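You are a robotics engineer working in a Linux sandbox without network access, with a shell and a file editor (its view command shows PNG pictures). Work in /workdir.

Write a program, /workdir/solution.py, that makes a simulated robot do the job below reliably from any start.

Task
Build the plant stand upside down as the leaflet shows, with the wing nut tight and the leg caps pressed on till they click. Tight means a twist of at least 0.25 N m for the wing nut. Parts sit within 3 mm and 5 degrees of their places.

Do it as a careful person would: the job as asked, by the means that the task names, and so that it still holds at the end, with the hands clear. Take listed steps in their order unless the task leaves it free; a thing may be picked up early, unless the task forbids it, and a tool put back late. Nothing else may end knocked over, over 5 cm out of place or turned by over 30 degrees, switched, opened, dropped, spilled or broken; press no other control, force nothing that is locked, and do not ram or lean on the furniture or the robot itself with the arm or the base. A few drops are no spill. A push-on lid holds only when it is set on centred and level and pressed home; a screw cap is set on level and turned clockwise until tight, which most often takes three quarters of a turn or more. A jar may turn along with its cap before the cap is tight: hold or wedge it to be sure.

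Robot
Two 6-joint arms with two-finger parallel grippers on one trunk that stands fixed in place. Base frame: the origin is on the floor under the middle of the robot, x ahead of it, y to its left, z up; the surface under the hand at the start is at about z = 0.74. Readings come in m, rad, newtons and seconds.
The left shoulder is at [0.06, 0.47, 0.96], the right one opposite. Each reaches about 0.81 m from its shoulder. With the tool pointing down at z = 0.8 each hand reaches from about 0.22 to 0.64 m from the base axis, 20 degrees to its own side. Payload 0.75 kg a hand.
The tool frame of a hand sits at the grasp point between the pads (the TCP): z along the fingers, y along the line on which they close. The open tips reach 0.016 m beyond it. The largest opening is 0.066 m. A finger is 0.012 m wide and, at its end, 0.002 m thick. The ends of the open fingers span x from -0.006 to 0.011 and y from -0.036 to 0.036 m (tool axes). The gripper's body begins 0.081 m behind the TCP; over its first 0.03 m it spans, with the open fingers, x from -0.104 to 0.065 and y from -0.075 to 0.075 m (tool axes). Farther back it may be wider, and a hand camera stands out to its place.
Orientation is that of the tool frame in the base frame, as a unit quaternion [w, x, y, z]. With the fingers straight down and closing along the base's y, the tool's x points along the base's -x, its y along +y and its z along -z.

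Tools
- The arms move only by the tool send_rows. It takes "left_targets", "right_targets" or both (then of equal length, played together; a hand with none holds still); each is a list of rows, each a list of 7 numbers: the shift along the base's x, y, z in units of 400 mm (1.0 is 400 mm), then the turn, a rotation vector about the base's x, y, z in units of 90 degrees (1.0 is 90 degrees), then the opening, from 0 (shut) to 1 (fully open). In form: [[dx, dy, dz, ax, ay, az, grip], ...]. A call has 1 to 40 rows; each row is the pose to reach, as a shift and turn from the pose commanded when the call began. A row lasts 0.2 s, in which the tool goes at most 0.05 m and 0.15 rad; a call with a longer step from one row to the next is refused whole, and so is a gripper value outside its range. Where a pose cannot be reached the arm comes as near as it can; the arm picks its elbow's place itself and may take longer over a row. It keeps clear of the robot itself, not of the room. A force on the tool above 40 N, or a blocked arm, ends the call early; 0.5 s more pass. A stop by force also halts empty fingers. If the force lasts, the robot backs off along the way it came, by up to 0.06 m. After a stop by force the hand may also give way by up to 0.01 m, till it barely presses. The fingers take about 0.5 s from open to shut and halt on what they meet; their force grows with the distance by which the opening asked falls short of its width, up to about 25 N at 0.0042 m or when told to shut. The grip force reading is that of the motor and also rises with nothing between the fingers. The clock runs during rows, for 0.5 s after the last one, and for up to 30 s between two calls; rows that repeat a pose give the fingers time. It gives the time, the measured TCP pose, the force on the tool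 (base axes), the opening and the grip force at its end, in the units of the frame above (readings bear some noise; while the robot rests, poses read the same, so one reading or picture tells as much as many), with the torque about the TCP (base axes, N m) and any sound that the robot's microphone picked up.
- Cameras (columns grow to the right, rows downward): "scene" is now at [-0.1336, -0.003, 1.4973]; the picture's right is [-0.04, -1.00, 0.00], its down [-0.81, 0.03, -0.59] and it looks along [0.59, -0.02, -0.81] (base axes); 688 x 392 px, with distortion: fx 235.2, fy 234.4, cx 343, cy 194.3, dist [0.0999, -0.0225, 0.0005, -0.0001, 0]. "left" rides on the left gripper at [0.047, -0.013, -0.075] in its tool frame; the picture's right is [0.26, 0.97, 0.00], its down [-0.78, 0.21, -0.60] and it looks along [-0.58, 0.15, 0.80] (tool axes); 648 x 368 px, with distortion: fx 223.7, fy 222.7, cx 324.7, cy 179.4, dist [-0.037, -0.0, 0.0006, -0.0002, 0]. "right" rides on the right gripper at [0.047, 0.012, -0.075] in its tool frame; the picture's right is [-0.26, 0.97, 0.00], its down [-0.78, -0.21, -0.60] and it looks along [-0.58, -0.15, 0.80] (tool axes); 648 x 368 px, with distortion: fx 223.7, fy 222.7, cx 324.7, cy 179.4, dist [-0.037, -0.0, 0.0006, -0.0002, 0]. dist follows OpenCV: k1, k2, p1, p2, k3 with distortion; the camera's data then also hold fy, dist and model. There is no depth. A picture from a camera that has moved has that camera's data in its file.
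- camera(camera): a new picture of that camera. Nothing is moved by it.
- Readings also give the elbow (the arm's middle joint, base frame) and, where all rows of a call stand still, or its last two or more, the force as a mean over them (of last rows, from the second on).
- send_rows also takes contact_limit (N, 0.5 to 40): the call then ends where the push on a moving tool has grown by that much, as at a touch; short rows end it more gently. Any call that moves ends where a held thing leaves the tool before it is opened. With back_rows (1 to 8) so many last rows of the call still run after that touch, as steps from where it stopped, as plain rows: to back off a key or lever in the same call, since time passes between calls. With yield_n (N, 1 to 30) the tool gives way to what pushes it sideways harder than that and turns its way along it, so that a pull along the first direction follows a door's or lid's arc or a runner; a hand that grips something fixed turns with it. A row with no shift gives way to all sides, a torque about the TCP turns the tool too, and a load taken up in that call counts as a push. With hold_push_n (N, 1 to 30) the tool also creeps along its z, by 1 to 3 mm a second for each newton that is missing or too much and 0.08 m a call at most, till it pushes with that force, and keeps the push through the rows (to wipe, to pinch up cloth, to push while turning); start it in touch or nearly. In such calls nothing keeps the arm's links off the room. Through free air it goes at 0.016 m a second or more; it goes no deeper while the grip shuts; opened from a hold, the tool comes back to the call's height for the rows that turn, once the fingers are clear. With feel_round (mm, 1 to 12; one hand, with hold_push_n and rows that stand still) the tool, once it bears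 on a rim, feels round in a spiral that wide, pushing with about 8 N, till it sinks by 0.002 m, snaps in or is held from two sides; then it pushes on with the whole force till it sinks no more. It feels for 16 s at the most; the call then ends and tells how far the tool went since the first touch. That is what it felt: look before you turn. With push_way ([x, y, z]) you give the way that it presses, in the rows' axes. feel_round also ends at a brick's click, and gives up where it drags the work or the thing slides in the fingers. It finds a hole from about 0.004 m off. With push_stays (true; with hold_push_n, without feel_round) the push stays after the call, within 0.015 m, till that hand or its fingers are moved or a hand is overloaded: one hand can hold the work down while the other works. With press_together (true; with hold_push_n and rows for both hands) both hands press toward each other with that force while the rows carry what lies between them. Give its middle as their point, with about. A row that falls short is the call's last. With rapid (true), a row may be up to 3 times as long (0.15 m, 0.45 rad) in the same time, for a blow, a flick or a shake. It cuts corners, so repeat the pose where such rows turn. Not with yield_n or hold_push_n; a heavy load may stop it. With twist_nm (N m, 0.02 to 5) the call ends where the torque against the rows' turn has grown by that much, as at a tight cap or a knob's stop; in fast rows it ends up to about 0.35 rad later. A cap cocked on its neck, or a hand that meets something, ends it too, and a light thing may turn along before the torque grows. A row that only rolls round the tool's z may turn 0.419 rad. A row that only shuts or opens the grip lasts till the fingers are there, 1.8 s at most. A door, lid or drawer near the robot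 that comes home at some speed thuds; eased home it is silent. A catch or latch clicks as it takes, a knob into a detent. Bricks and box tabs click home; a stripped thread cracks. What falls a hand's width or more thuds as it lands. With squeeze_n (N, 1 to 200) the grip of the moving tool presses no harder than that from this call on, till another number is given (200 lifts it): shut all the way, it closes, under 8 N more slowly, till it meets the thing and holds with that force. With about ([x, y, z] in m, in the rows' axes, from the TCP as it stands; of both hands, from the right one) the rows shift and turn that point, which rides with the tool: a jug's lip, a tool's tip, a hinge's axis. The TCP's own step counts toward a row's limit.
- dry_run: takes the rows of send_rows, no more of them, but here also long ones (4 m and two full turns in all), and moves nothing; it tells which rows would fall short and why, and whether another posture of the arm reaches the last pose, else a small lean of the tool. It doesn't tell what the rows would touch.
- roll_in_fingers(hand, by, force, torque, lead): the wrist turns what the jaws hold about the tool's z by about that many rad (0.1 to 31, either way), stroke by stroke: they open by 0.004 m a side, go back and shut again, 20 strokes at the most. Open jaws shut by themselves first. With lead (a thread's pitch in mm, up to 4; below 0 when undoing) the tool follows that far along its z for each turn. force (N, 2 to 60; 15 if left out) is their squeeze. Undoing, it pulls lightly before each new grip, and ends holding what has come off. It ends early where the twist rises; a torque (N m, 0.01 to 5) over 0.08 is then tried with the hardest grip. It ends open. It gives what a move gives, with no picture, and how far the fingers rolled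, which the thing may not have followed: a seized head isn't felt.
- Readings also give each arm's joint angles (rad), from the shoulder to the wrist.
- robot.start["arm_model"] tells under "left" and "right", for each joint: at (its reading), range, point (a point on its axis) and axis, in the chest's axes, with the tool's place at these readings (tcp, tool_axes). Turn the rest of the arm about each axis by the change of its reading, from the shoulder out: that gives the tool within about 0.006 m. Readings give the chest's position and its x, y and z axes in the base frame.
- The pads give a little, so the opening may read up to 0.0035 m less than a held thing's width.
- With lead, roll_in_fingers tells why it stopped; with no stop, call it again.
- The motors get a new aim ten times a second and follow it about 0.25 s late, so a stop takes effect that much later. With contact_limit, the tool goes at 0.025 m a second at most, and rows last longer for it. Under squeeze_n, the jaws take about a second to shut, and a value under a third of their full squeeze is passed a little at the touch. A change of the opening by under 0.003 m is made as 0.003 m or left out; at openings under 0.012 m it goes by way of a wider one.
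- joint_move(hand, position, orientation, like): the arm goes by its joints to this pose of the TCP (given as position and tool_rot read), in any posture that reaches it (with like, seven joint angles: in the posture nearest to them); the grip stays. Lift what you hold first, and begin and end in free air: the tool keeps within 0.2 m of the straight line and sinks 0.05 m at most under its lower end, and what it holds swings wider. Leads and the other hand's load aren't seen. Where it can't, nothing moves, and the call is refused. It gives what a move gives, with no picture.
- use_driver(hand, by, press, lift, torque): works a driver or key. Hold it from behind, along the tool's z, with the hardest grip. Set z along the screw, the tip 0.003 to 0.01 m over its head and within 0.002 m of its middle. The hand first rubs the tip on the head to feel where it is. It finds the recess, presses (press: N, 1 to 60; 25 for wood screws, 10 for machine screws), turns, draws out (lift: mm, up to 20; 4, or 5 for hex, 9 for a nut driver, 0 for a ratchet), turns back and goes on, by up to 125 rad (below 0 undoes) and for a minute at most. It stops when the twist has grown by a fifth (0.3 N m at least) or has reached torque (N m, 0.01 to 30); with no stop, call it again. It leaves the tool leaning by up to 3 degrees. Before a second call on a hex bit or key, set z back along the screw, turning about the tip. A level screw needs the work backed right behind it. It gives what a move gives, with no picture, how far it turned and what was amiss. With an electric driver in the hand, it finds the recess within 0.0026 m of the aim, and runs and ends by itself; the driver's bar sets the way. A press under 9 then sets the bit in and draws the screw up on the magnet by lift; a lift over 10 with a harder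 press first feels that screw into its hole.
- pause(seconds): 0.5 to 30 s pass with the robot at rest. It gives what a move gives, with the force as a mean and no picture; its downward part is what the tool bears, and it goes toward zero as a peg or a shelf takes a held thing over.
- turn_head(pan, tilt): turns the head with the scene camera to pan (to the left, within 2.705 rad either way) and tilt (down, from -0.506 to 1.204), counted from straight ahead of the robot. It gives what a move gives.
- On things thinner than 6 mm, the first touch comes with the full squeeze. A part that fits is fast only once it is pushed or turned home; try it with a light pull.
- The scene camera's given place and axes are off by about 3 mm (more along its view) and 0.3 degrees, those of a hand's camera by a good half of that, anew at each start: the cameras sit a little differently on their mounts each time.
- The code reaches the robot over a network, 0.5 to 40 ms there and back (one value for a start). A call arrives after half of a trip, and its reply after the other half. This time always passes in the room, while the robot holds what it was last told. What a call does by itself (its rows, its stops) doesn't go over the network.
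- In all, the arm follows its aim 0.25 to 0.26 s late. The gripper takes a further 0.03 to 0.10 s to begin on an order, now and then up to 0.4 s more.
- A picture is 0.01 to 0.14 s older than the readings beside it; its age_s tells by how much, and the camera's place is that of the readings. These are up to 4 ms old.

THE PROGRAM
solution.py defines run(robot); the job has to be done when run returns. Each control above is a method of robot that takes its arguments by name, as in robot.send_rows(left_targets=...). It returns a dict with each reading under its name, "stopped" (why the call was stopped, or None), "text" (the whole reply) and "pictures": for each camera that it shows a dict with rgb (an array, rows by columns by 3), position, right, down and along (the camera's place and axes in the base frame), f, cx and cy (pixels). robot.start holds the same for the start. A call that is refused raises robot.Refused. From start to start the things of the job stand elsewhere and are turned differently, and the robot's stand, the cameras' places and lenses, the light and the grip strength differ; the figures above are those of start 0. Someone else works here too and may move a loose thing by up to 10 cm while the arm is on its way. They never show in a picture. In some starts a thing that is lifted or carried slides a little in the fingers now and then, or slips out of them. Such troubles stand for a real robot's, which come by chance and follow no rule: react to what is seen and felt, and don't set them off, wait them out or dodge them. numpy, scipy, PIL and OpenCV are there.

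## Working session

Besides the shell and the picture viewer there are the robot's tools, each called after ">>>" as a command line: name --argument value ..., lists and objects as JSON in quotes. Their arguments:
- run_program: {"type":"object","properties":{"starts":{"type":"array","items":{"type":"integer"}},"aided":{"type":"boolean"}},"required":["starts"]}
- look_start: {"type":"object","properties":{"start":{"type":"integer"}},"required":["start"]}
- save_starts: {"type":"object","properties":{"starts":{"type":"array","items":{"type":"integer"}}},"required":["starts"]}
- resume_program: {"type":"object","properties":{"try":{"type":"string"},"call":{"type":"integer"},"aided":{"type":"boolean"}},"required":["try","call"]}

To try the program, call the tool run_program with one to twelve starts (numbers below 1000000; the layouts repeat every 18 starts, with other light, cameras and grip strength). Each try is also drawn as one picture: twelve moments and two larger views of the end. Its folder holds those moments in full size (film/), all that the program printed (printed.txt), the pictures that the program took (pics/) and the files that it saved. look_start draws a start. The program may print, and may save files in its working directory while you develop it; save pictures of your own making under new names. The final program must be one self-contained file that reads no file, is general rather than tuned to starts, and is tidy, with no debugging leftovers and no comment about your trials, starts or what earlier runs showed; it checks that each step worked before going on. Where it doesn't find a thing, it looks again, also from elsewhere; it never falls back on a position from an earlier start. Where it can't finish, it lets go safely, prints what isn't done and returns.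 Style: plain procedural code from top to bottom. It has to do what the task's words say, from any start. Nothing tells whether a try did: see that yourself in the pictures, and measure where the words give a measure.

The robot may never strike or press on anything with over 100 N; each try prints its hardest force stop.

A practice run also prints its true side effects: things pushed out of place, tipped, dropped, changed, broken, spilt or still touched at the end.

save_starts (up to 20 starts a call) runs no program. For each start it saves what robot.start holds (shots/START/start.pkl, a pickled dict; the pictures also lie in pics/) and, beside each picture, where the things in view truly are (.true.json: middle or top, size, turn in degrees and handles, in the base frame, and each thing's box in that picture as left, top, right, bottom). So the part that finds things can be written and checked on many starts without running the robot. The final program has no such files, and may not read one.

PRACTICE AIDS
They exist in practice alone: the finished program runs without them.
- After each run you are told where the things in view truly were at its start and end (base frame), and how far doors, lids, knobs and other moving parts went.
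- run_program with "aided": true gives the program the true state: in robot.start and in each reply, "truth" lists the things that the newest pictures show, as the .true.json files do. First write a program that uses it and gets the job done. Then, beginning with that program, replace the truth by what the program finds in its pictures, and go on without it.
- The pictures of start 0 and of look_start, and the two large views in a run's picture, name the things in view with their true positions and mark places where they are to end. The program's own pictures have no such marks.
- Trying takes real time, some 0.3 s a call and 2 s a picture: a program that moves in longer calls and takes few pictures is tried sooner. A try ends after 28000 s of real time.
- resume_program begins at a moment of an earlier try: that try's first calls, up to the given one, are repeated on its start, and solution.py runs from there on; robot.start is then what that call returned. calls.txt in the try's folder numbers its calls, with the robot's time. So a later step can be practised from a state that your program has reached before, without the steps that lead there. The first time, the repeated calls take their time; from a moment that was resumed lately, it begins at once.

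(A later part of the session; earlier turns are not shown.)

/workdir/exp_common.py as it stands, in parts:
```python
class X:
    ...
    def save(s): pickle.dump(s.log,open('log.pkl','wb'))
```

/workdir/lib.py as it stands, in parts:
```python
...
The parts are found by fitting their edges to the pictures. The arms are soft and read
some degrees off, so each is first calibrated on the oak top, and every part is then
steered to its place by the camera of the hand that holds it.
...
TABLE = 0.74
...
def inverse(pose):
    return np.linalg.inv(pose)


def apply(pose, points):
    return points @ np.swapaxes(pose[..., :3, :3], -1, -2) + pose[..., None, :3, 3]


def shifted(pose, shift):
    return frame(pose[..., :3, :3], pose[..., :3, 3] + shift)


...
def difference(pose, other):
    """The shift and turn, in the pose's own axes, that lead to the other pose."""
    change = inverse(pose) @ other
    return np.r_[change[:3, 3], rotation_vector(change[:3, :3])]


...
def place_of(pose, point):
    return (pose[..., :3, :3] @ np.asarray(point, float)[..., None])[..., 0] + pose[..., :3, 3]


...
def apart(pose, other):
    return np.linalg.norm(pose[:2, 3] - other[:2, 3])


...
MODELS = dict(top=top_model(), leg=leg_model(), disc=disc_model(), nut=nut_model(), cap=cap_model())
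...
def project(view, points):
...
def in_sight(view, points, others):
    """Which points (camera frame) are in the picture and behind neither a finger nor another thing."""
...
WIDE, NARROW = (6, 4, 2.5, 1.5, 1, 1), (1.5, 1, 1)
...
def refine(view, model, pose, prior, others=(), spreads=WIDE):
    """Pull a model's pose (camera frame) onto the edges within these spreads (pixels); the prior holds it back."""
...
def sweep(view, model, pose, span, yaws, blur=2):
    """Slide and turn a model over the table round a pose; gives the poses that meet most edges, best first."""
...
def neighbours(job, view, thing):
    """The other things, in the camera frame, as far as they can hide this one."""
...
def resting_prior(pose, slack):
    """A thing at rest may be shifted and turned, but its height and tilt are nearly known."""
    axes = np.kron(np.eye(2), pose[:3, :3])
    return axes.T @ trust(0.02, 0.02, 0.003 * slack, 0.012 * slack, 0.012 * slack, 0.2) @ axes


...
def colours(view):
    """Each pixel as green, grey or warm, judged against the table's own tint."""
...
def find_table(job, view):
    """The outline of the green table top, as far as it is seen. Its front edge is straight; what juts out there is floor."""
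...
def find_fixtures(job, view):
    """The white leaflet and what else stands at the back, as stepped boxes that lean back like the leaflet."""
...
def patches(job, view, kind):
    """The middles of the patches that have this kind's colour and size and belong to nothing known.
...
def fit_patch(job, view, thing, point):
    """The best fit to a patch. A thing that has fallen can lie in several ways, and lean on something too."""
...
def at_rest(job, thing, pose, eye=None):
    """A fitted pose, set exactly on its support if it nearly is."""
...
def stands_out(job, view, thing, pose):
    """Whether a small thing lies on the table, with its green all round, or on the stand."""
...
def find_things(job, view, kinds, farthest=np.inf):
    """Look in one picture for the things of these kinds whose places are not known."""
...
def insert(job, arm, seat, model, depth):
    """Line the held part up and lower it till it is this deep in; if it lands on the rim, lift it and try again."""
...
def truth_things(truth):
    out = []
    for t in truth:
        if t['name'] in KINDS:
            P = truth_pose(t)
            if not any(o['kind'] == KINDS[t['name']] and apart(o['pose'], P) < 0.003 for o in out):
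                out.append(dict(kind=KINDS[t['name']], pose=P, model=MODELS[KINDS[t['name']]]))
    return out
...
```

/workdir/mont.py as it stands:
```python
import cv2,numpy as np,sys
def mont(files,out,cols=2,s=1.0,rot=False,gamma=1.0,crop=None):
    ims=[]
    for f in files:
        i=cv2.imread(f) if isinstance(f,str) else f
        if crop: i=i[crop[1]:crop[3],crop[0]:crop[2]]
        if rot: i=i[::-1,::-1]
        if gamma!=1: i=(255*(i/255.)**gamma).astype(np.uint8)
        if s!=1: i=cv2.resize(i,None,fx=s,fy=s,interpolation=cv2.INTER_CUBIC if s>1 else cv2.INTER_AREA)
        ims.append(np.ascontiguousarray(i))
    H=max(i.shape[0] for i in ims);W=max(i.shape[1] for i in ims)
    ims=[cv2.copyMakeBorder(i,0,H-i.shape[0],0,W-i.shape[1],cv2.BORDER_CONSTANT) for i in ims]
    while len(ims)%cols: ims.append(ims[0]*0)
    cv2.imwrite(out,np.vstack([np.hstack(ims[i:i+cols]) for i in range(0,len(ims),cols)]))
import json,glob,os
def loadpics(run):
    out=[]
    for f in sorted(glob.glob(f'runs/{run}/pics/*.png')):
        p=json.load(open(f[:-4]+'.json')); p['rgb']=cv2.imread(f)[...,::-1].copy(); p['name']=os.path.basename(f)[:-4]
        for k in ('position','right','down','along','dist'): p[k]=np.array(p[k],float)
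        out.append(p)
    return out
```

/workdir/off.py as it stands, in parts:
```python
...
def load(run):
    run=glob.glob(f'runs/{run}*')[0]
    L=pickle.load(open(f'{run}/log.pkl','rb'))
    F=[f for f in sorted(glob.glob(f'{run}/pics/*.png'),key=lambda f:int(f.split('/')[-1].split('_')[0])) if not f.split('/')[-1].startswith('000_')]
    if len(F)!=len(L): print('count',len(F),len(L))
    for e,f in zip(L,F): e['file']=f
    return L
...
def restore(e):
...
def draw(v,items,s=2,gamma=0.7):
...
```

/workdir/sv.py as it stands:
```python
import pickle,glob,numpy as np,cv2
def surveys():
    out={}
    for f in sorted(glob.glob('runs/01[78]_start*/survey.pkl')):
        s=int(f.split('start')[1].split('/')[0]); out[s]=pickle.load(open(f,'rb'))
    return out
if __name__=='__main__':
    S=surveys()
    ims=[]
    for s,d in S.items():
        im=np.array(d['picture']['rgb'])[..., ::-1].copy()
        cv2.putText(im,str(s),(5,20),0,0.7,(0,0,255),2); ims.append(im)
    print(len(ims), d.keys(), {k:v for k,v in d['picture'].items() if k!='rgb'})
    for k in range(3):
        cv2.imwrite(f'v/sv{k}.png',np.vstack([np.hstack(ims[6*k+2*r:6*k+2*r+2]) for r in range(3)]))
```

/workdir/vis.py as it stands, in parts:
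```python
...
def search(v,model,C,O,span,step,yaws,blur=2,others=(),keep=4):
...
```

View /workdir/v/a.png

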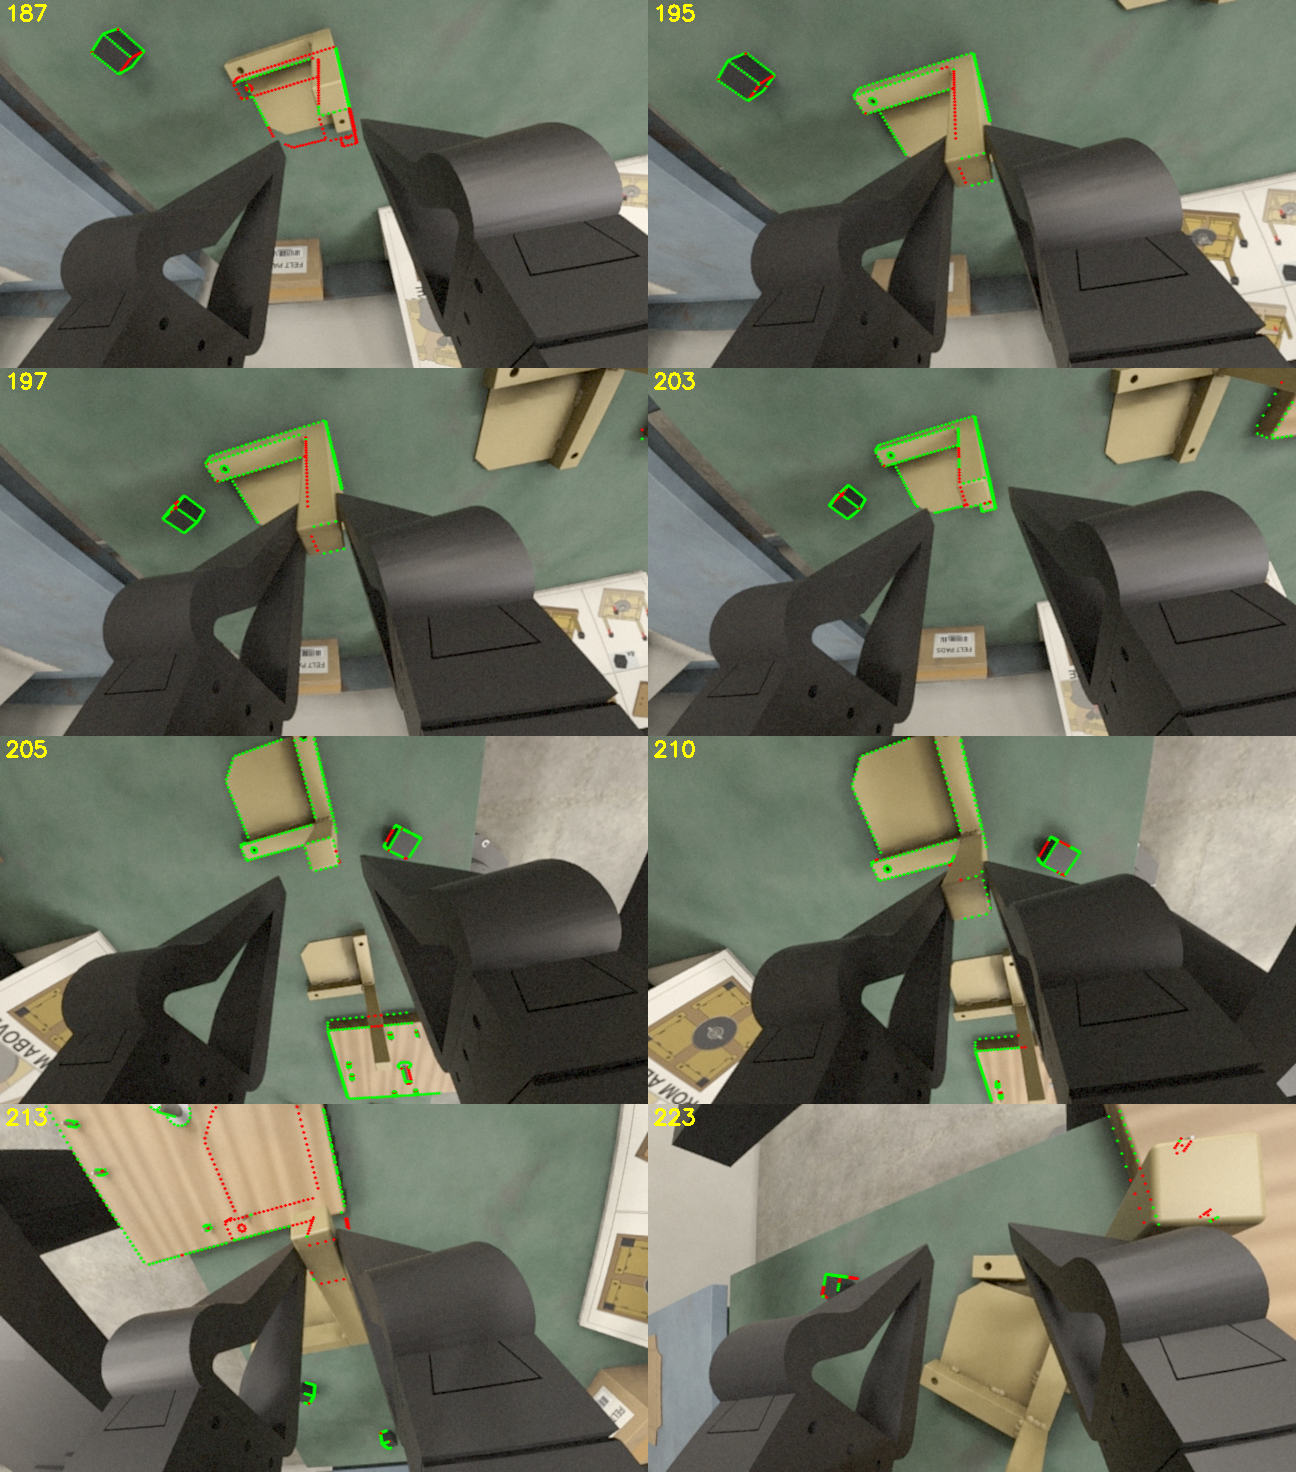

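```bash
cd /workdir; grep -v calib runs/030_start164/notes.txt | head -16; cat > v/sc.py <<'EOF'
import sys; sys.path.insert(0,'.')
from off import *
import lib
lib.VERBOSE=True
ims=[]
for r in sys.argv[1:]:
    L=load(r); job,arm,v=restore(L[0]); print(r)
    find_table(job,v); find_fixtures(job,v); find_things(job,v,('top','leg','disc'))
    back=inverse(v['pose'])
    im=draw(v,[(t['model'],back@t['pose'],()) for t in job['things'] if t['pose'] is not None],3)[120:780,390:1680]
    col=np.array([(0,160,0),(128,128,128),(0,140,255)],np.uint8)[colours(v)]
    ims.append(np.hstack([cv2.resize(im,(860,440),interpolation=cv2.INTER_AREA),cv2.resize(col[40:260,130:560],(860,440),interpolation=cv2.INTER_NEAREST)]))
cv2.imwrite('v/a.png',np.vstack(ims))
EOF
python v/sc.py 030_start164 030_start150 030_start161
```

```text
mount 0.99
mount 0.99
== get_bearings call 3 t 0
  found top [ 0.541 -0.043  0.76 ] 3 tilt 0.0 313 0.89
  found leg [0.42  0.177 0.74 ] -41 tilt 0.0 229 0.78
  found leg [0.656 0.207 0.74 ] 30 tilt 0.0 220 0.8
  found leg [ 0.568 -0.385  0.74 ] -84 tilt 0.0 207 0.71
  found leg [0.652 0.203 0.74 ] 18 tilt 0.0 78 0.98
  found disc [0.478 0.397 0.74 ] 0 tilt 0.0 140 0.88
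  found cap [ 0.371 -0.236  0.74 ] 33 tilt 0.0 72 0.86
  found cap [ 0.404 -0.384  0.74 ] -37 tilt 0.0 84 0.91
  found cap [ 0.592 -0.199  0.74 ] -14 tilt 0.0 92 0.95
  found nut [0.649 0.45  0.74 ] -62 tilt 0.0 120 0.94
  found cap [ 0.527 -0.553  0.74 ] 26 tilt 0.0 79 0.91
== place_top call 58 t 8
site [ 0.4 -0. ] 2 0.627 now inf ['leg']
030_start164
   patch top [ 0.532 -0.056  0.76 ] 313 0.89 True
  found top [ 0.541 -0.043  0.76 ] 3 tilt 0.0 313 0.89
   patch leg [0.472 0.18  0.743] 229 0.78 True
  found leg [0.42  0.177 0.74 ] -41 tilt 0.0 229 0.78
   patch leg [ 0.504 -0.232  0.743] 168 0.6 True
   patch leg [0.668 0.252 0.743] 220 0.8 True
  found leg [0.656 0.207 0.74 ] 30 tilt 0.0 220 0.8
   patch leg [ 0.608 -0.42   0.743] 207 0.71 True
  found leg [ 0.568 -0.385  0.74 ] -84 tilt 0.0 207 0.71
   patch leg [0.728 0.24  0.743] 78 0.98 True
  found leg [0.652 0.203 0.74 ] 18 tilt 0.0 78 0.98
   patch disc [0.476 0.396 0.743] 140 0.88 True
  found disc [0.478 0.397 0.74 ] 0 tilt 0.0 140 0.88
030_start150
   patch top [0.376 0.004 0.76 ] 309 0.88 True
  found top [0.39  0.009 0.76 ] 0 tilt 0.0 309 0.88
   patch leg [0.452 0.244 0.743] 239 0.82 True
  found leg [0.408 0.214 0.74 ] -6 tilt 0.0 239 0.82
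   patch leg [0.284 0.264 0.743] 233 0.83 True
  found leg [0.232 0.28  0.74 ] -73 tilt 0.0 233 0.83
   patch leg [ 0.468 -0.324  0.743] 235 0.81 True
  found leg [ 0.43  -0.285  0.74 ] -95 tilt 0.0 235 0.81
   patch leg [ 0.312 -0.216  0.743] 237 0.89 True
  found leg [ 0.347 -0.253  0.74 ] 85 tilt 0.0 237 0.89
   patch disc [ 0.756 -0.472  0.743] 109 0.7 False
  found disc [ 0.781 -0.459  0.74 ] 0 tilt 0.0 109 0.7
030_start161
   patch top [ 0.404 -0.132  0.76 ] 290 0.87 True
  found top [ 0.409 -0.124  0.76 ] 11 tilt 0.0 290 0.87
   patch leg [0.404 0.088 0.743] 227 0.81 True
  found leg [0.386 0.046 0.74 ] 27 tilt 0.0 227 0.81
   patch leg [ 0.392 -0.548  0.743] 284 0.97 True
  found leg [ 0.445 -0.539  0.74 ] 146 tilt 0.0 284 0.97
   patch leg [0.568 0.128 0.743] 205 0.77 True
  found leg [0.612 0.115 0.74 ] 121 tilt 0.0 205 0.77
   patch leg [ 0.576 -0.492  0.743] 231 0.82 True
  found leg [ 0.537 -0.531  0.74 ] -3 tilt 0.0 231 0.82
   patch disc [0.432 0.312 0.743] 147 0.93 True
  found disc [0.435 0.309 0.74 ] 0 tilt 0.0 147 0.93
```

View /workdir/v/a.png

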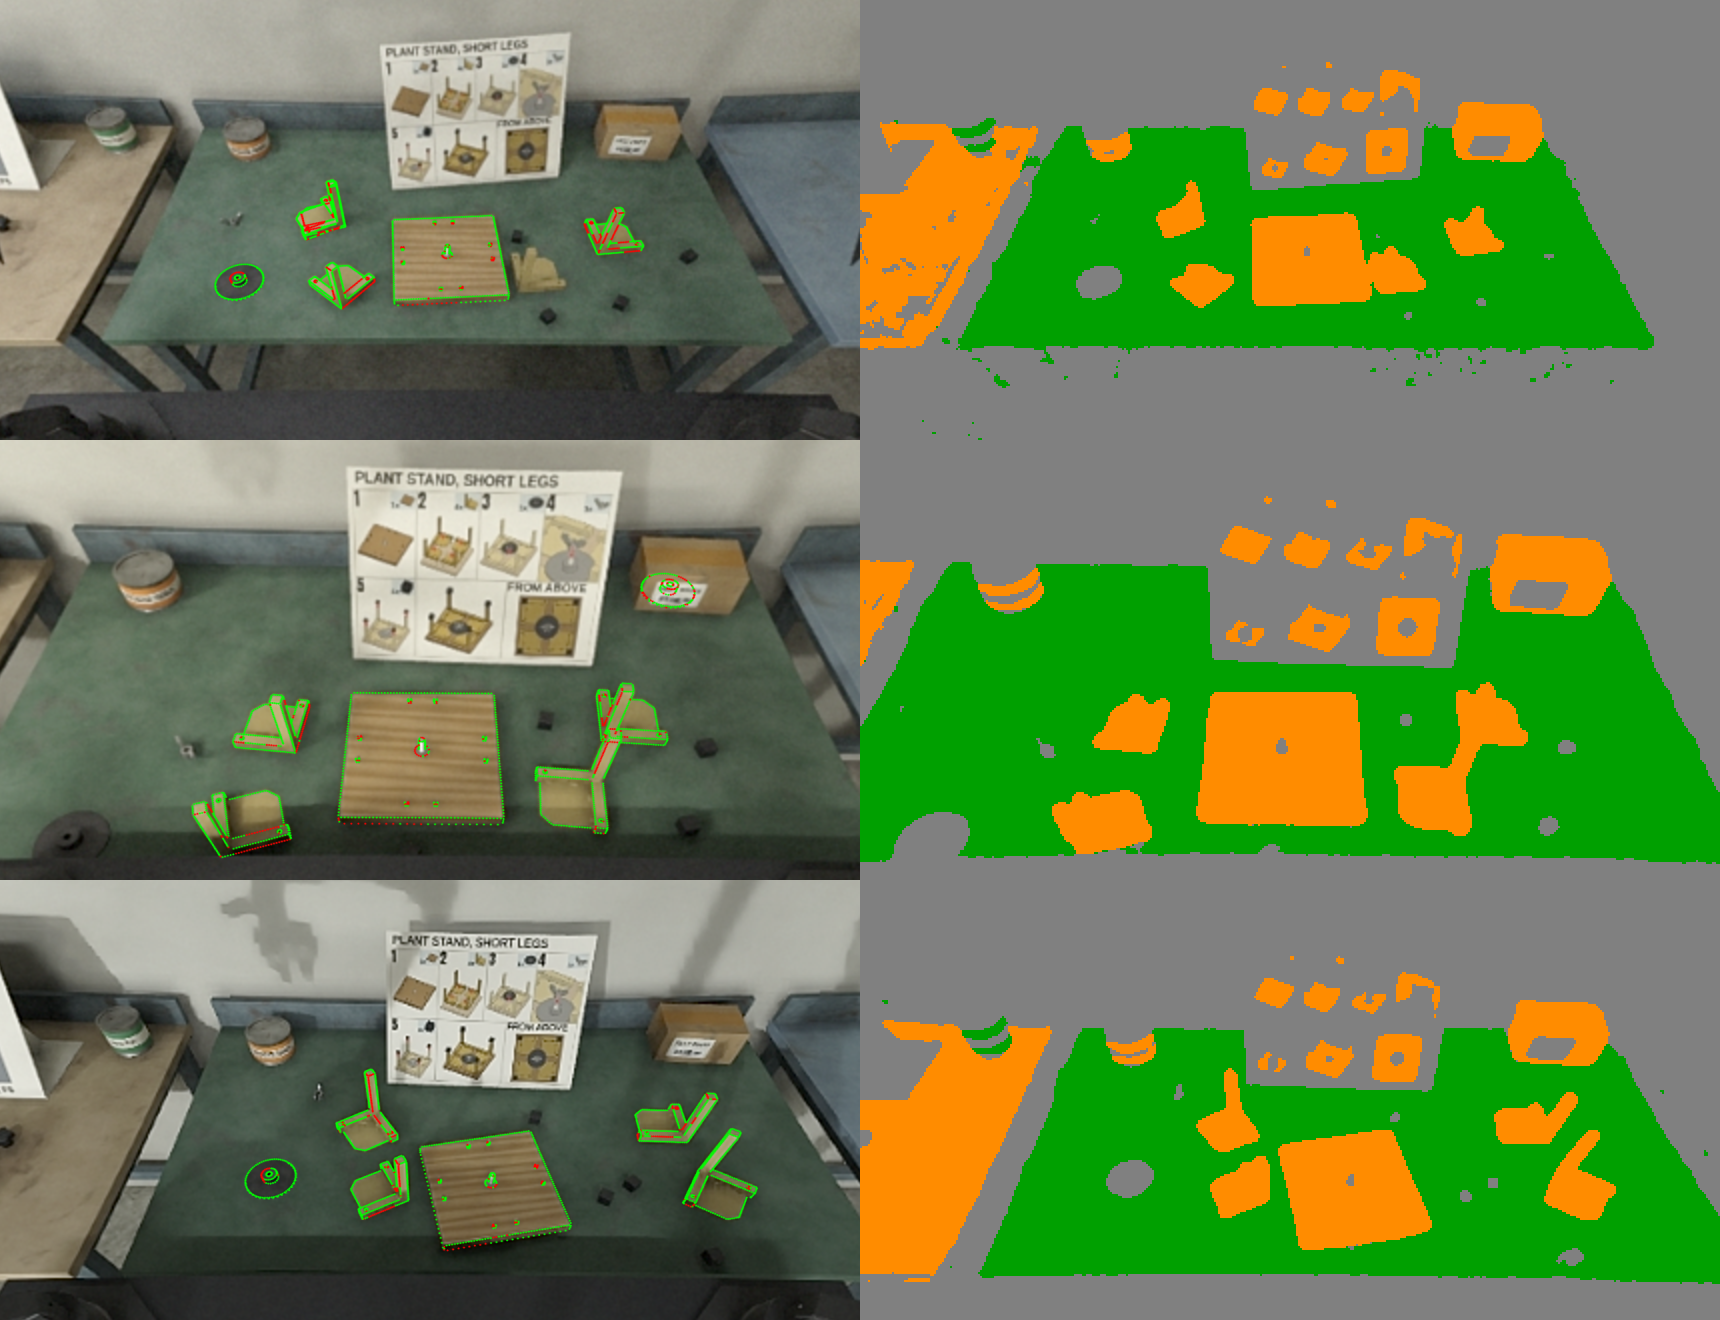

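```bash
cd /workdir; cat > v/hc.py <<'EOF'
import sys; sys.path.insert(0,'.')
from off import *
import lib
lib.VERBOSE=True
ims=[]
for r,P,kind in (('030_start161',(0.257,-0.493,0.75),'cap'),('030_start150',(0.218,0.023,0.75),'cap'),('030_start150',(0.246,0.493,0.745),'disc')):
    L=load(r); C=[]
    for e in L:
        if e['arm'] is None or not e['arm']['calibrated'] or e['call']>200: continue
        job,arm,v=restore(e); p=apply(inverse(v['pose']),np.array([P]))
        if in_sight(v,p,[])[0] and np.linalg.norm(p)<0.45: C.append((np.linalg.norm(p),e,job,v,project(v,p)[0]))
    print(r,kind,[(round(c[0],2),c[1]['call']+1) for c in C])
    row=[]
    for d,e,job,v,uv in sorted(C,key=lambda c:c[0])[:4]:
        print(' call',e['call']+1,round(d,2),[p.round(3) for p in patches(job,v,kind)])
        t=dict(kind=kind,model=MODELS[kind],dropped=False,pose=None); f=fit_patch(job,v,t,np.array(P)); print('   fit',f['count'],round(f['share'],2),stands_out(job,v,t,at_rest(job,t,f['pose'],v['pose'][:3,3])))
        x,y=np.clip(uv.astype(int),(80,60),(568,308))
        im=(255*(v['rgb'][...,::-1]/255.)**0.5).astype(np.uint8)[y-60:y+60,x-80:x+80]
        col=np.array([(0,160,0),(128,128,128),(0,140,255)],np.uint8)[colours(v)][y-60:y+60,x-80:x+80]
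        row.append(cv2.resize(np.vstack([im,col]),None,fx=2,fy=2,interpolation=cv2.INTER_NEAREST))
        print('   rgb',v['rgb'][int(uv[1]),int(uv[0])],v['rgb'][y-25:y+25,x-25:x+25].reshape(-1,3).mean(0).round(1))
    while len(row)<4: row.append(np.zeros((480,320,3),np.uint8))
    ims.append(np.hstack(row))
cv2.imwrite('v/a.png',np.vstack(ims))
EOF
python v/hc.py
```

```text
030_start161 cap [(np.float64(0.34), 41), (np.float64(0.35), 63), (np.float64(0.42), 74), (np.float64(0.4), 92), (np.float64(0.33), 110), (np.float64(0.29), 131), (np.float64(0.32), 139), (np.float64(0.44), 145), (np.float64(0.36), 157), (np.float64(0.44), 169), (np.float64(0.36), 181), (np.float64(0.32), 188), (np.float64(0.41), 195)]
 call 131 0.29 [array([ 0.268, -0.492,  0.75 ])]
   fit 26 0.26 False
   rgb [16 14 13] [44.  44.4 37.4]
 call 188 0.32 []
   fit 19 0.41 False
   rgb [12 11  8] [25.7 25.6 20.6]
 call 139 0.32 [array([ 0.268, -0.492,  0.75 ])]
   fit 82 0.83 False
   rgb [18 17 14] [56.7 55.9 48. ]
 call 110 0.33 []
   fit 54 0.93 False
   rgb [15 15 12] [105.5 102.5  90.3]
030_start150 cap [(np.float64(0.37), 37), (np.float64(0.43), 61), (np.float64(0.36), 75), (np.float64(0.36), 86), (np.float64(0.42), 99), (np.float64(0.37), 118), (np.float64(0.4), 137), (np.float64(0.39), 146), (np.float64(0.42), 152), (np.float64(0.42), 158), (np.float64(0.45), 171), (np.float64(0.38), 176), (np.float64(0.38), 195)]
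 call 86 0.36 [array([0.224, 0.024, 0.75 ]), array([0.18 , 0.264, 0.75 ])]
   fit 58 0.58 True
   rgb [11 11 10] [31.3 34.  26.4]
 call 75 0.36 [array([0.224, 0.02 , 0.75 ])]
   fit 31 0.32 False
   rgb [11  9  7] [24.9 25.9 19.9]
 call 118 0.37 [array([0.228, 0.028, 0.75 ]), array([0.184, 0.34 , 0.75 ])]
   fit 36 0.35 False
   rgb [13 13 10] [20.7 22.6 17.2]
 call 37 0.37 [array([0.22 , 0.024, 0.75 ])]
   fit 31 0.31 False
   rgb [9 7 4] [19.7 22.5 16.6]
030_start150 disc [(np.float64(0.34), 47), (np.float64(0.42), 64), (np.float64(0.34), 71), (np.float64(0.42), 99), (np.float64(0.33), 111), (np.float64(0.42), 118), (np.float64(0.42), 152), (np.float64(0.35), 163), (np.float64(0.37), 183), (np.float64(0.33), 189)]
 call 111 0.33 [array([0.252, 0.492, 0.743]), array([0.196, 0.516, 0.743])]
   fit 130 0.83 True
   rgb [17 18 16] [22.8 22.1 19. ]
 call 189 0.33 [array([0.252, 0.492, 0.743]), array([0.196, 0.516, 0.743])]
   fit 126 0.8 True
   rgb [21 20 17] [23.4 22.7 19.4]
 call 47 0.34 [array([0.256, 0.492, 0.743]), array([0.196, 0.496, 0.743])]
   fit 125 0.8 True
   rgb [30 26 26] [29.3 28.4 24.6]
 call 71 0.34 [array([0.256, 0.492, 0.743])]
   fit 136 0.87 True
   rgb [25 25 23] [26.  25.6 21.9]
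```

View /workdir/v/a.png

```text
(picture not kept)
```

```bash
cd /workdir; cat src/p3_vision.py
```

```text
# ---------------------------------------------------------------- fitting models to pictures

def colour_step(change):
    grey = change.mean(-1)
    return np.sqrt(grey ** 2 + 3 * ((change - grey[..., None]) ** 2).sum(-1))


def make_view(picture, pose=None):
    """A picture with its lens, the camera's pose, and the pixels that show nothing of use."""
    if pose is None:
        axes = np.array([picture["right"], picture["down"], picture["along"]]).T
        pose = frame(Rotation.from_matrix(axes).as_matrix(), picture["position"])
    image = cv2.GaussianBlur(np.asarray(picture["rgb"], np.float32), (0, 0), 0.6)
    return dict(image=image, grain=np.median(colour_step(np.diff(image[::4], axis=1))), pose=pose,
                focal=np.array([picture["f"], picture["fy"]]), centre=np.array([picture["cx"], picture["cy"]]),
                dist=np.array(picture["dist"], float), blind=np.zeros(image.shape[:2], bool))


def project(view, points):
    depth = np.maximum(points[..., 2], 1e-3)
    x, y = points[..., 0] / depth, points[..., 1] / depth
    k1, k2, p1, p2 = view["dist"][:4]
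    r2 = np.minimum(x * x + y * y, 3.5)
    gain = 1 + k1 * r2 + k2 * r2 * r2
    bent = np.stack([x * gain + 2 * p1 * x * y + p2 * (r2 + 2 * x * x), y * gain + p1 * (r2 + 2 * y * y) + 2 * p2 * x * y], -1)
    return bent * view["focal"] + view["centre"]


def sample(image, pixels):
    flat = pixels.reshape(-1, 2).astype(np.float32)
    padded = np.vstack([flat, np.zeros((-len(flat) % 512, 2), np.float32)]).reshape(-1, 512, 2)
    values = cv2.remap(image, padded, None, cv2.INTER_LINEAR, borderMode=cv2.BORDER_REPLICATE)
    return values.reshape((-1,) + image.shape[2:])[:len(flat)].reshape(pixels.shape[:-1] + image.shape[2:])


def outline_mask(view, point_sets):
    """The pixels inside the convex outline of any of these sets of points (camera frame)."""
    mask = np.zeros(view["blind"].shape, np.uint8)
    for points in point_sets:
        corners = np.clip(project(view, points) * 8, -16000, 16000).astype(np.int32)
        cv2.fillConvexPoly(mask, cv2.convexHull(corners), 1, shift=3)
    return mask


def finger_mask(view, mount, opening):
    pieces = both_fingers(FINGER_BLADE, opening) + both_fingers(FINGER_KNUCKLE, opening)
    mask = outline_mask(view, [apply(inverse(mount), piece) for piece in pieces])
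    return cv2.dilate(mask, np.ones((7, 7), np.uint8)) > 0


def edge_places(edges, eye):
    """Where the edges appear from the eye: rods and bevels show their outline. Also which of them are
    distinct: a broad bevel before a face seen nearly edge on is too easily taken for its far edge."""
    side = np.cross(edges[:, 3:6], eye - edges[:, :3])
    side /= np.linalg.norm(side, axis=1)[:, None] + 1e-12
    outward = edges[:, 7:]
    across = (side * outward).sum(1)
    way = np.where((np.abs(across) < 0.707)[:, None], outward, side * np.sign(across)[:, None])
    distinct = (edges[:, 6] < 0.0015) | (np.abs(across) < 0.5) | (np.abs(across) >= 0.707)
    return edges[:, :3] + np.where(outward.any(1)[:, None], way, side) * edges[:, 6:7], distinct


def hidden(points, eye, solids, shrink=0.0006):
    covered = np.zeros(len(points), bool)
    for planes in solids:
        rate = (eye - points) @ planes[:, :3].T
        rate[np.abs(rate) < 1e-12] = 1e-12
        meet = (planes[:, 3] - shrink - points @ planes[:, :3].T) / rate
        covered |= np.maximum(np.where(rate < 0, meet, 0).max(1), 0) < np.minimum(np.where(rate > 0, meet, 1).min(1), 1)
    return covered


def in_sight(view, points, others):
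    """Which points (camera frame) are in the picture and behind neither a finger nor another thing."""
    pixels = project(view, points)
    height, width = view["blind"].shape
    seen = (points[:, 2] > 0.02) & np.all((pixels > 2) & (pixels < (width - 3, height - 3)), axis=1)
    seen[seen] = ~view["blind"][pixels[seen, 1].astype(int), pixels[seen, 0].astype(int)]
    for solids, pose in others:
        back = inverse(pose)
        seen[seen] = ~hidden(apply(back, points[seen]), back[:3, 3], solids, -0.001)
    return seen


def visible_edges(view, model, pose, others=()):
    """Model points, pixels and picture normals of the edges in sight; poses are in the camera frame."""
    eye = inverse(pose)[:3, 3]
    points, distinct = edge_places(model["edges"], eye)
    seen = distinct & in_sight(view, apply(pose, points), others)
    seen[seen] = ~hidden(points[seen], eye, model["solids"])
    points, ways = points[seen], model["edges"][seen, 3:6]
    placed = apply(pose, points)
    pixels = project(view, placed)
    along = project(view, apply(pose, points + 1e-4 * ways)) - pixels
    length = np.linalg.norm(along, axis=1)
    keep = length > 0.25e-4 * view["focal"][0] / placed[:, 2]
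    return points[keep], pixels[keep], along[keep][:, ::-1] * [-1, 1] / length[keep, None]


def nearest_edges(view, pixels, normals, spread):
    """Offset and strength of the likeliest edge along each normal."""
    reach = 2 * int(2 * spread + 1) + 2
    steps = np.arange(-reach, reach + 1) * 0.5
    sideways = np.array([-1.0, 0.0, 1.0])[:, None] * (normals[:, None, None, ::-1] * [1, -1])
    colours = sample(view["image"], pixels[:, None, None] + steps[:, None, None] * normals[:, None, None] + sideways).mean(2)
    strength = (colour_step(colours[:, 2:] - colours[:, :-2]) - view["grain"]) / (colours.mean((1, 2))[:, None] * 0.5 + 20)
    before, here, after = strength[:, :-2], strength[:, 1:-1], strength[:, 2:]
    peak = (here > before) & (here >= after) & (here > 0.015)
    offset = np.where(peak, steps[2:-2] + 0.25 * (before - after) / np.minimum(before - 2 * here + after, -1e-9), 0)
    strength = np.where(peak, here, 0)
    best = np.arange(len(pixels)), (np.minimum(strength, 0.6) * np.exp(-0.5 * (offset / spread) ** 2)).argmax(1)
    return offset[best], strength[best]


def edge_slopes(view, pose, points, normals):
    """How each edge moves in the picture with a nudge of the pose."""
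    placed = apply(pose, points)
    pixels = project(view, placed)
    shift = np.stack([((project(view, placed + 1e-5 * pose[:3, k]) - pixels) * normals).sum(1) / 1e-5 for k in range(3)], 1)
    return np.c_[shift, np.cross(points, shift)]


WIDE, NARROW = (6, 4, 2.5, 1.5, 1, 1), (1.5, 1, 1)


def trust(*spreads):
    return np.diag(1 / np.array(spreads, float) ** 2)


def refine(view, model, pose, prior, others=(), spreads=WIDE):
    """Pull a model's pose (camera frame) onto the edges within these spreads (pixels); the prior holds it back."""
    expected = pose
    for spread in spreads:
        points, pixels, normals = visible_edges(view, model, pose, others)
        if len(points) < 8:
            return dict(pose=expected, count=0, share=0.0)
        offset, strength = nearest_edges(view, pixels, normals, spread)
        slopes = edge_slopes(view, pose, points, normals)
        pull, step = prior @ difference(expected, pose), np.zeros(6)
        for width in (2 * spread, spread, 0.6 * spread, 0.6 * spread):
            weights = np.minimum(strength / 0.2, 1) / (1 + ((offset - slopes @ step) / width) ** 2) ** 2 / max(0.5, spread / 4) ** 2
            weight = slopes.T @ (slopes * weights[:, None])
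            step = np.linalg.solve(weight + prior, slopes.T @ (weights * offset) - pull)
        pose = nudged(pose, step)
    met = (np.abs(offset - slopes @ step) < 1) & (strength > 0.025)
    return dict(pose=pose, count=int(met.sum()), share=met.mean())


def edge_maps(view, blur):
    """Blurred edge strength of the picture, one map for each of eight directions."""
    if blur not in view:
        grey = view["image"].mean(2)
        layers = np.dstack([grey, (view["image"] - grey[..., None]) * 1.73])
        dx, dy = cv2.Sobel(layers, cv2.CV_32F, 1, 0) / 8, cv2.Sobel(layers, cv2.CV_32F, 0, 1) / 8
        xx, xy, yy = (dx * dx).sum(2), (dx * dy).sum(2), (dy * dy).sum(2)
        angle = 0.5 * np.arctan2(2 * xy, xx - yy)
        strength = np.clip((np.sqrt(xx + yy) / (cv2.GaussianBlur(grey, (0, 0), 2) * 0.5 + 20) - 0.03) / 0.2, 0, 1)
        strength[view["blind"]] = 0
        maps = [blur * cv2.GaussianBlur((strength * np.cos(angle - k * np.pi / 8) ** 8).astype(np.float32), (0, 0), blur) for k in range(8)]
        maps = np.array([layer - 0.7 * cv2.GaussianBlur(layer, (0, 0), 3 * blur + 3) for layer in maps])
        maps[:, view["blind"]] = maps[:, [0, -1]] = maps[:, :, [0, -1]] = 0
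        view[blur] = maps
    return view[blur]


def sweep(view, model, pose, span, yaws, blur=2):
    """Slide and turn a model over the table round a pose; gives the poses that meet most edges, best first."""
    maps, back = edge_maps(view, blur), inverse(view["pose"])
    step = 1.3 * blur * np.linalg.norm(pose[:3, 3] - view["pose"][:3, 3]) / view["focal"][0]
    line = np.arange(-np.ceil(span / step), np.ceil(span / step) + 1) * step
    shifts = np.stack(np.meshgrid(line, line, [0]), -1).reshape(-1, 3)
    edges, found = model["edges"][::max(1, len(model["edges"]) // 200)], []
    for yaw in yaws:
        trial = turned(pose, yaw, model["middle"])
        seen = back @ trial
        eye = inverse(seen)[:3, 3]
        points, distinct = edge_places(edges, eye)
        free = distinct & ~hidden(points, eye, model["solids"])
        placed = apply(seen, points[free])
        along = project(view, apply(seen, points[free] + 1e-4 * edges[free, 3:6])) - project(view, placed)
        direction = np.round(np.arctan2(along[:, 0], -along[:, 1]) / (np.pi / 8)).astype(int) % 8
        pixels = np.rint(project(view, placed + (shifts @ back[:3, :3].T)[:, None]))
        pixels = np.clip(pixels, 0, (maps.shape[2] - 1, maps.shape[1] - 1)).astype(int)
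        scores = maps[direction, pixels[..., 1], pixels[..., 0]].sum(1) / max(1, free.sum())
        found.append((scores.max(), shifted(trial, shifts[scores.argmax()])))
    return [trial for _, trial in sorted(found, key=lambda entry: -entry[0])]
```

```bash
cd /workdir; cat > ds.py <<'EOF'
"""survey pictures of all runs with the layout's truth"""
from off import *
from sv import surveys
import re,os
S=surveys(); TRUE={s%18:truth_things(d['start']+d['truth']) for s,d in S.items()}
def runs():
    seen=set()
    for d in sorted(glob.glob('runs/0[123]*_start*')):
        name=d.split('/')[1]; s=int(d.split('start')[1])
        if name[:3]<'019' or not os.path.exists(d+'/notes.txt') or not os.path.exists(d+'/log.pkl'): continue
        N=open(d+'/notes.txt').read()
        if not re.search('== get_bearings call 3 ',N) or s in seen: continue
        seen.add(s); m=re.search(r'== place_top call (\d+)',N)
        L=[e for e in load(name) if e['call']<(int(m.group(1)) if m else 150)]
        yield name,s,L
def known(job,s,kinds):
    """put the things of these kinds at their true places (or as the log had them), forget the others"""
    T=list(TRUE[s%18])
    for t in job['things']:
        t.update({'pose':None,'zone':[],'dropped':False,'last place':np.array([.4,0,.74]),'seen before':False})
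        c=[u for u in T if u['kind']==t['kind']]
        if c and t['kind'] in kinds: t['pose']=c[0]['pose']; T=[u for u in T if u is not c[0]]
def middle(t,pose=None): return place_of(t['pose'] if pose is None else pose,t['model']['middle'])
EOF
cat > v/s1.py <<'EOF'
import sys; sys.path.insert(0,'.')
from ds import *
import lib
print({k:len(v) for k,v in TRUE.items()})
out=[]
for i,(name,s,L) in enumerate(runs()):
    if i%2!=int(sys.argv[1]): continue
    job,_,v=restore(L[0]); known(job,s,['top']); find_table(job,v); find_fixtures(job,v); thing=job['things'][1]
    for p in patches(job,v,'leg'):
        T=min([t for t in TRUE[s%18] if t['kind']=='leg'],key=lambda t:np.linalg.norm((middle(t)-p)[:2])); d=np.linalg.norm((middle(T)-p)[:2])
        pose=shifted(np.eye(4),np.r_[(p-thing['model']['middle'])[:2],TABLE]); row=[s,d]
        for blur in (2,1.2):
            tr=sweep(v,thing['model'],pose,0.03,np.linspace(-np.pi,np.pi,65),blur)[:3]
            for sp in (WIDE,(2.5,1.5,1,1),NARROW):
                f=max((refine(v,thing['model'],inverse(v['pose'])@t,resting_prior(t,1),neighbours(job,v,thing),sp) for t in tr),key=merit)
                P=at_rest(job,thing,v['pose']@f['pose'],v['pose'][:3,3])
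                row+=[f['count'],f['share'],apart(P,T['pose']),abs(difference(P,T['pose'])[5])]
        out.append(row)
np.save(f'v/s1_{sys.argv[1]}.npy',np.array(out))
EOF
(python v/s1.py 0 > v/o0.txt 2>&1 &); python v/s1.py 1; sleep 15; cat v/o0.txt; python - <<'EOF'
import numpy as np
np.set_printoptions(precision=3,suppress=True,linewidth=200)
R=np.vstack([np.load(f'/workdir/v/s1_{k}.npy') for k in (0,1)]); T=R[R[:,1]<0.035]; F=R[R[:,1]>=0.035]; print(len(T),len(F),len(set(R[:,0])))
for k in range(6):
    c,sh,d,a=T[:,2+4*k:6+4*k].T; cf,sf,df,af=F[:,2+4*k:6+4*k].T
    print(k,'share pct',np.percentile(sh,[0,1,5,25,50]),'err>12mm',(d>.012).sum(),'>20',(d>.02).sum(),'yaw>.08',(a>.08).sum(),'false share',np.sort(sf[df>0.02])[-5:])
EOF
```

```text
{0: 11, 1: 11, 2: 11, 3: 11, 4: 11, 5: 11, 6: 11, 7: 10, 8: 11, 9: 11, 10: 11, 11: 11, 12: 11, 13: 11, 14: 11, 15: 11, 16: 11, 17: 11}
{0: 11, 1: 11, 2: 11, 3: 11, 4: 11, 5: 11, 6: 11, 7: 10, 8: 11, 9: 11, 10: 11, 11: 11, 12: 11, 13: 11, 14: 11, 15: 11, 16: 11, 17: 11}
188 188 47
0 share pct [0.596 0.709 0.776 0.839 0.882] err>12mm 7 >20 0 yaw>.08 2 false share [0.708 0.746 0.75  0.753 0.76 ]
1 share pct [0.715 0.739 0.779 0.838 0.882] err>12mm 5 >20 0 yaw>.08 5 false share [0.691 0.696 0.697 0.764 0.798]
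2 share pct [0.708 0.739 0.775 0.838 0.886] err>12mm 5 >20 0 yaw>.08 4 false share [0.679 0.696 0.697 0.769 0.797]
3 share pct [0.597 0.72  0.776 0.839 0.883] err>12mm 5 >20 0 yaw>.08 2 false share [0.705 0.711 0.731 0.743 0.76 ]
4 share pct [0.715 0.738 0.776 0.836 0.882] err>12mm 5 >20 0 yaw>.08 3 false share [0.681 0.684 0.715 0.763 0.798]
5 share pct [0.715 0.739 0.78  0.839 0.883] err>12mm 5 >20 0 yaw>.08 3 false share [0.69  0.699 0.708 0.772 0.797]
```

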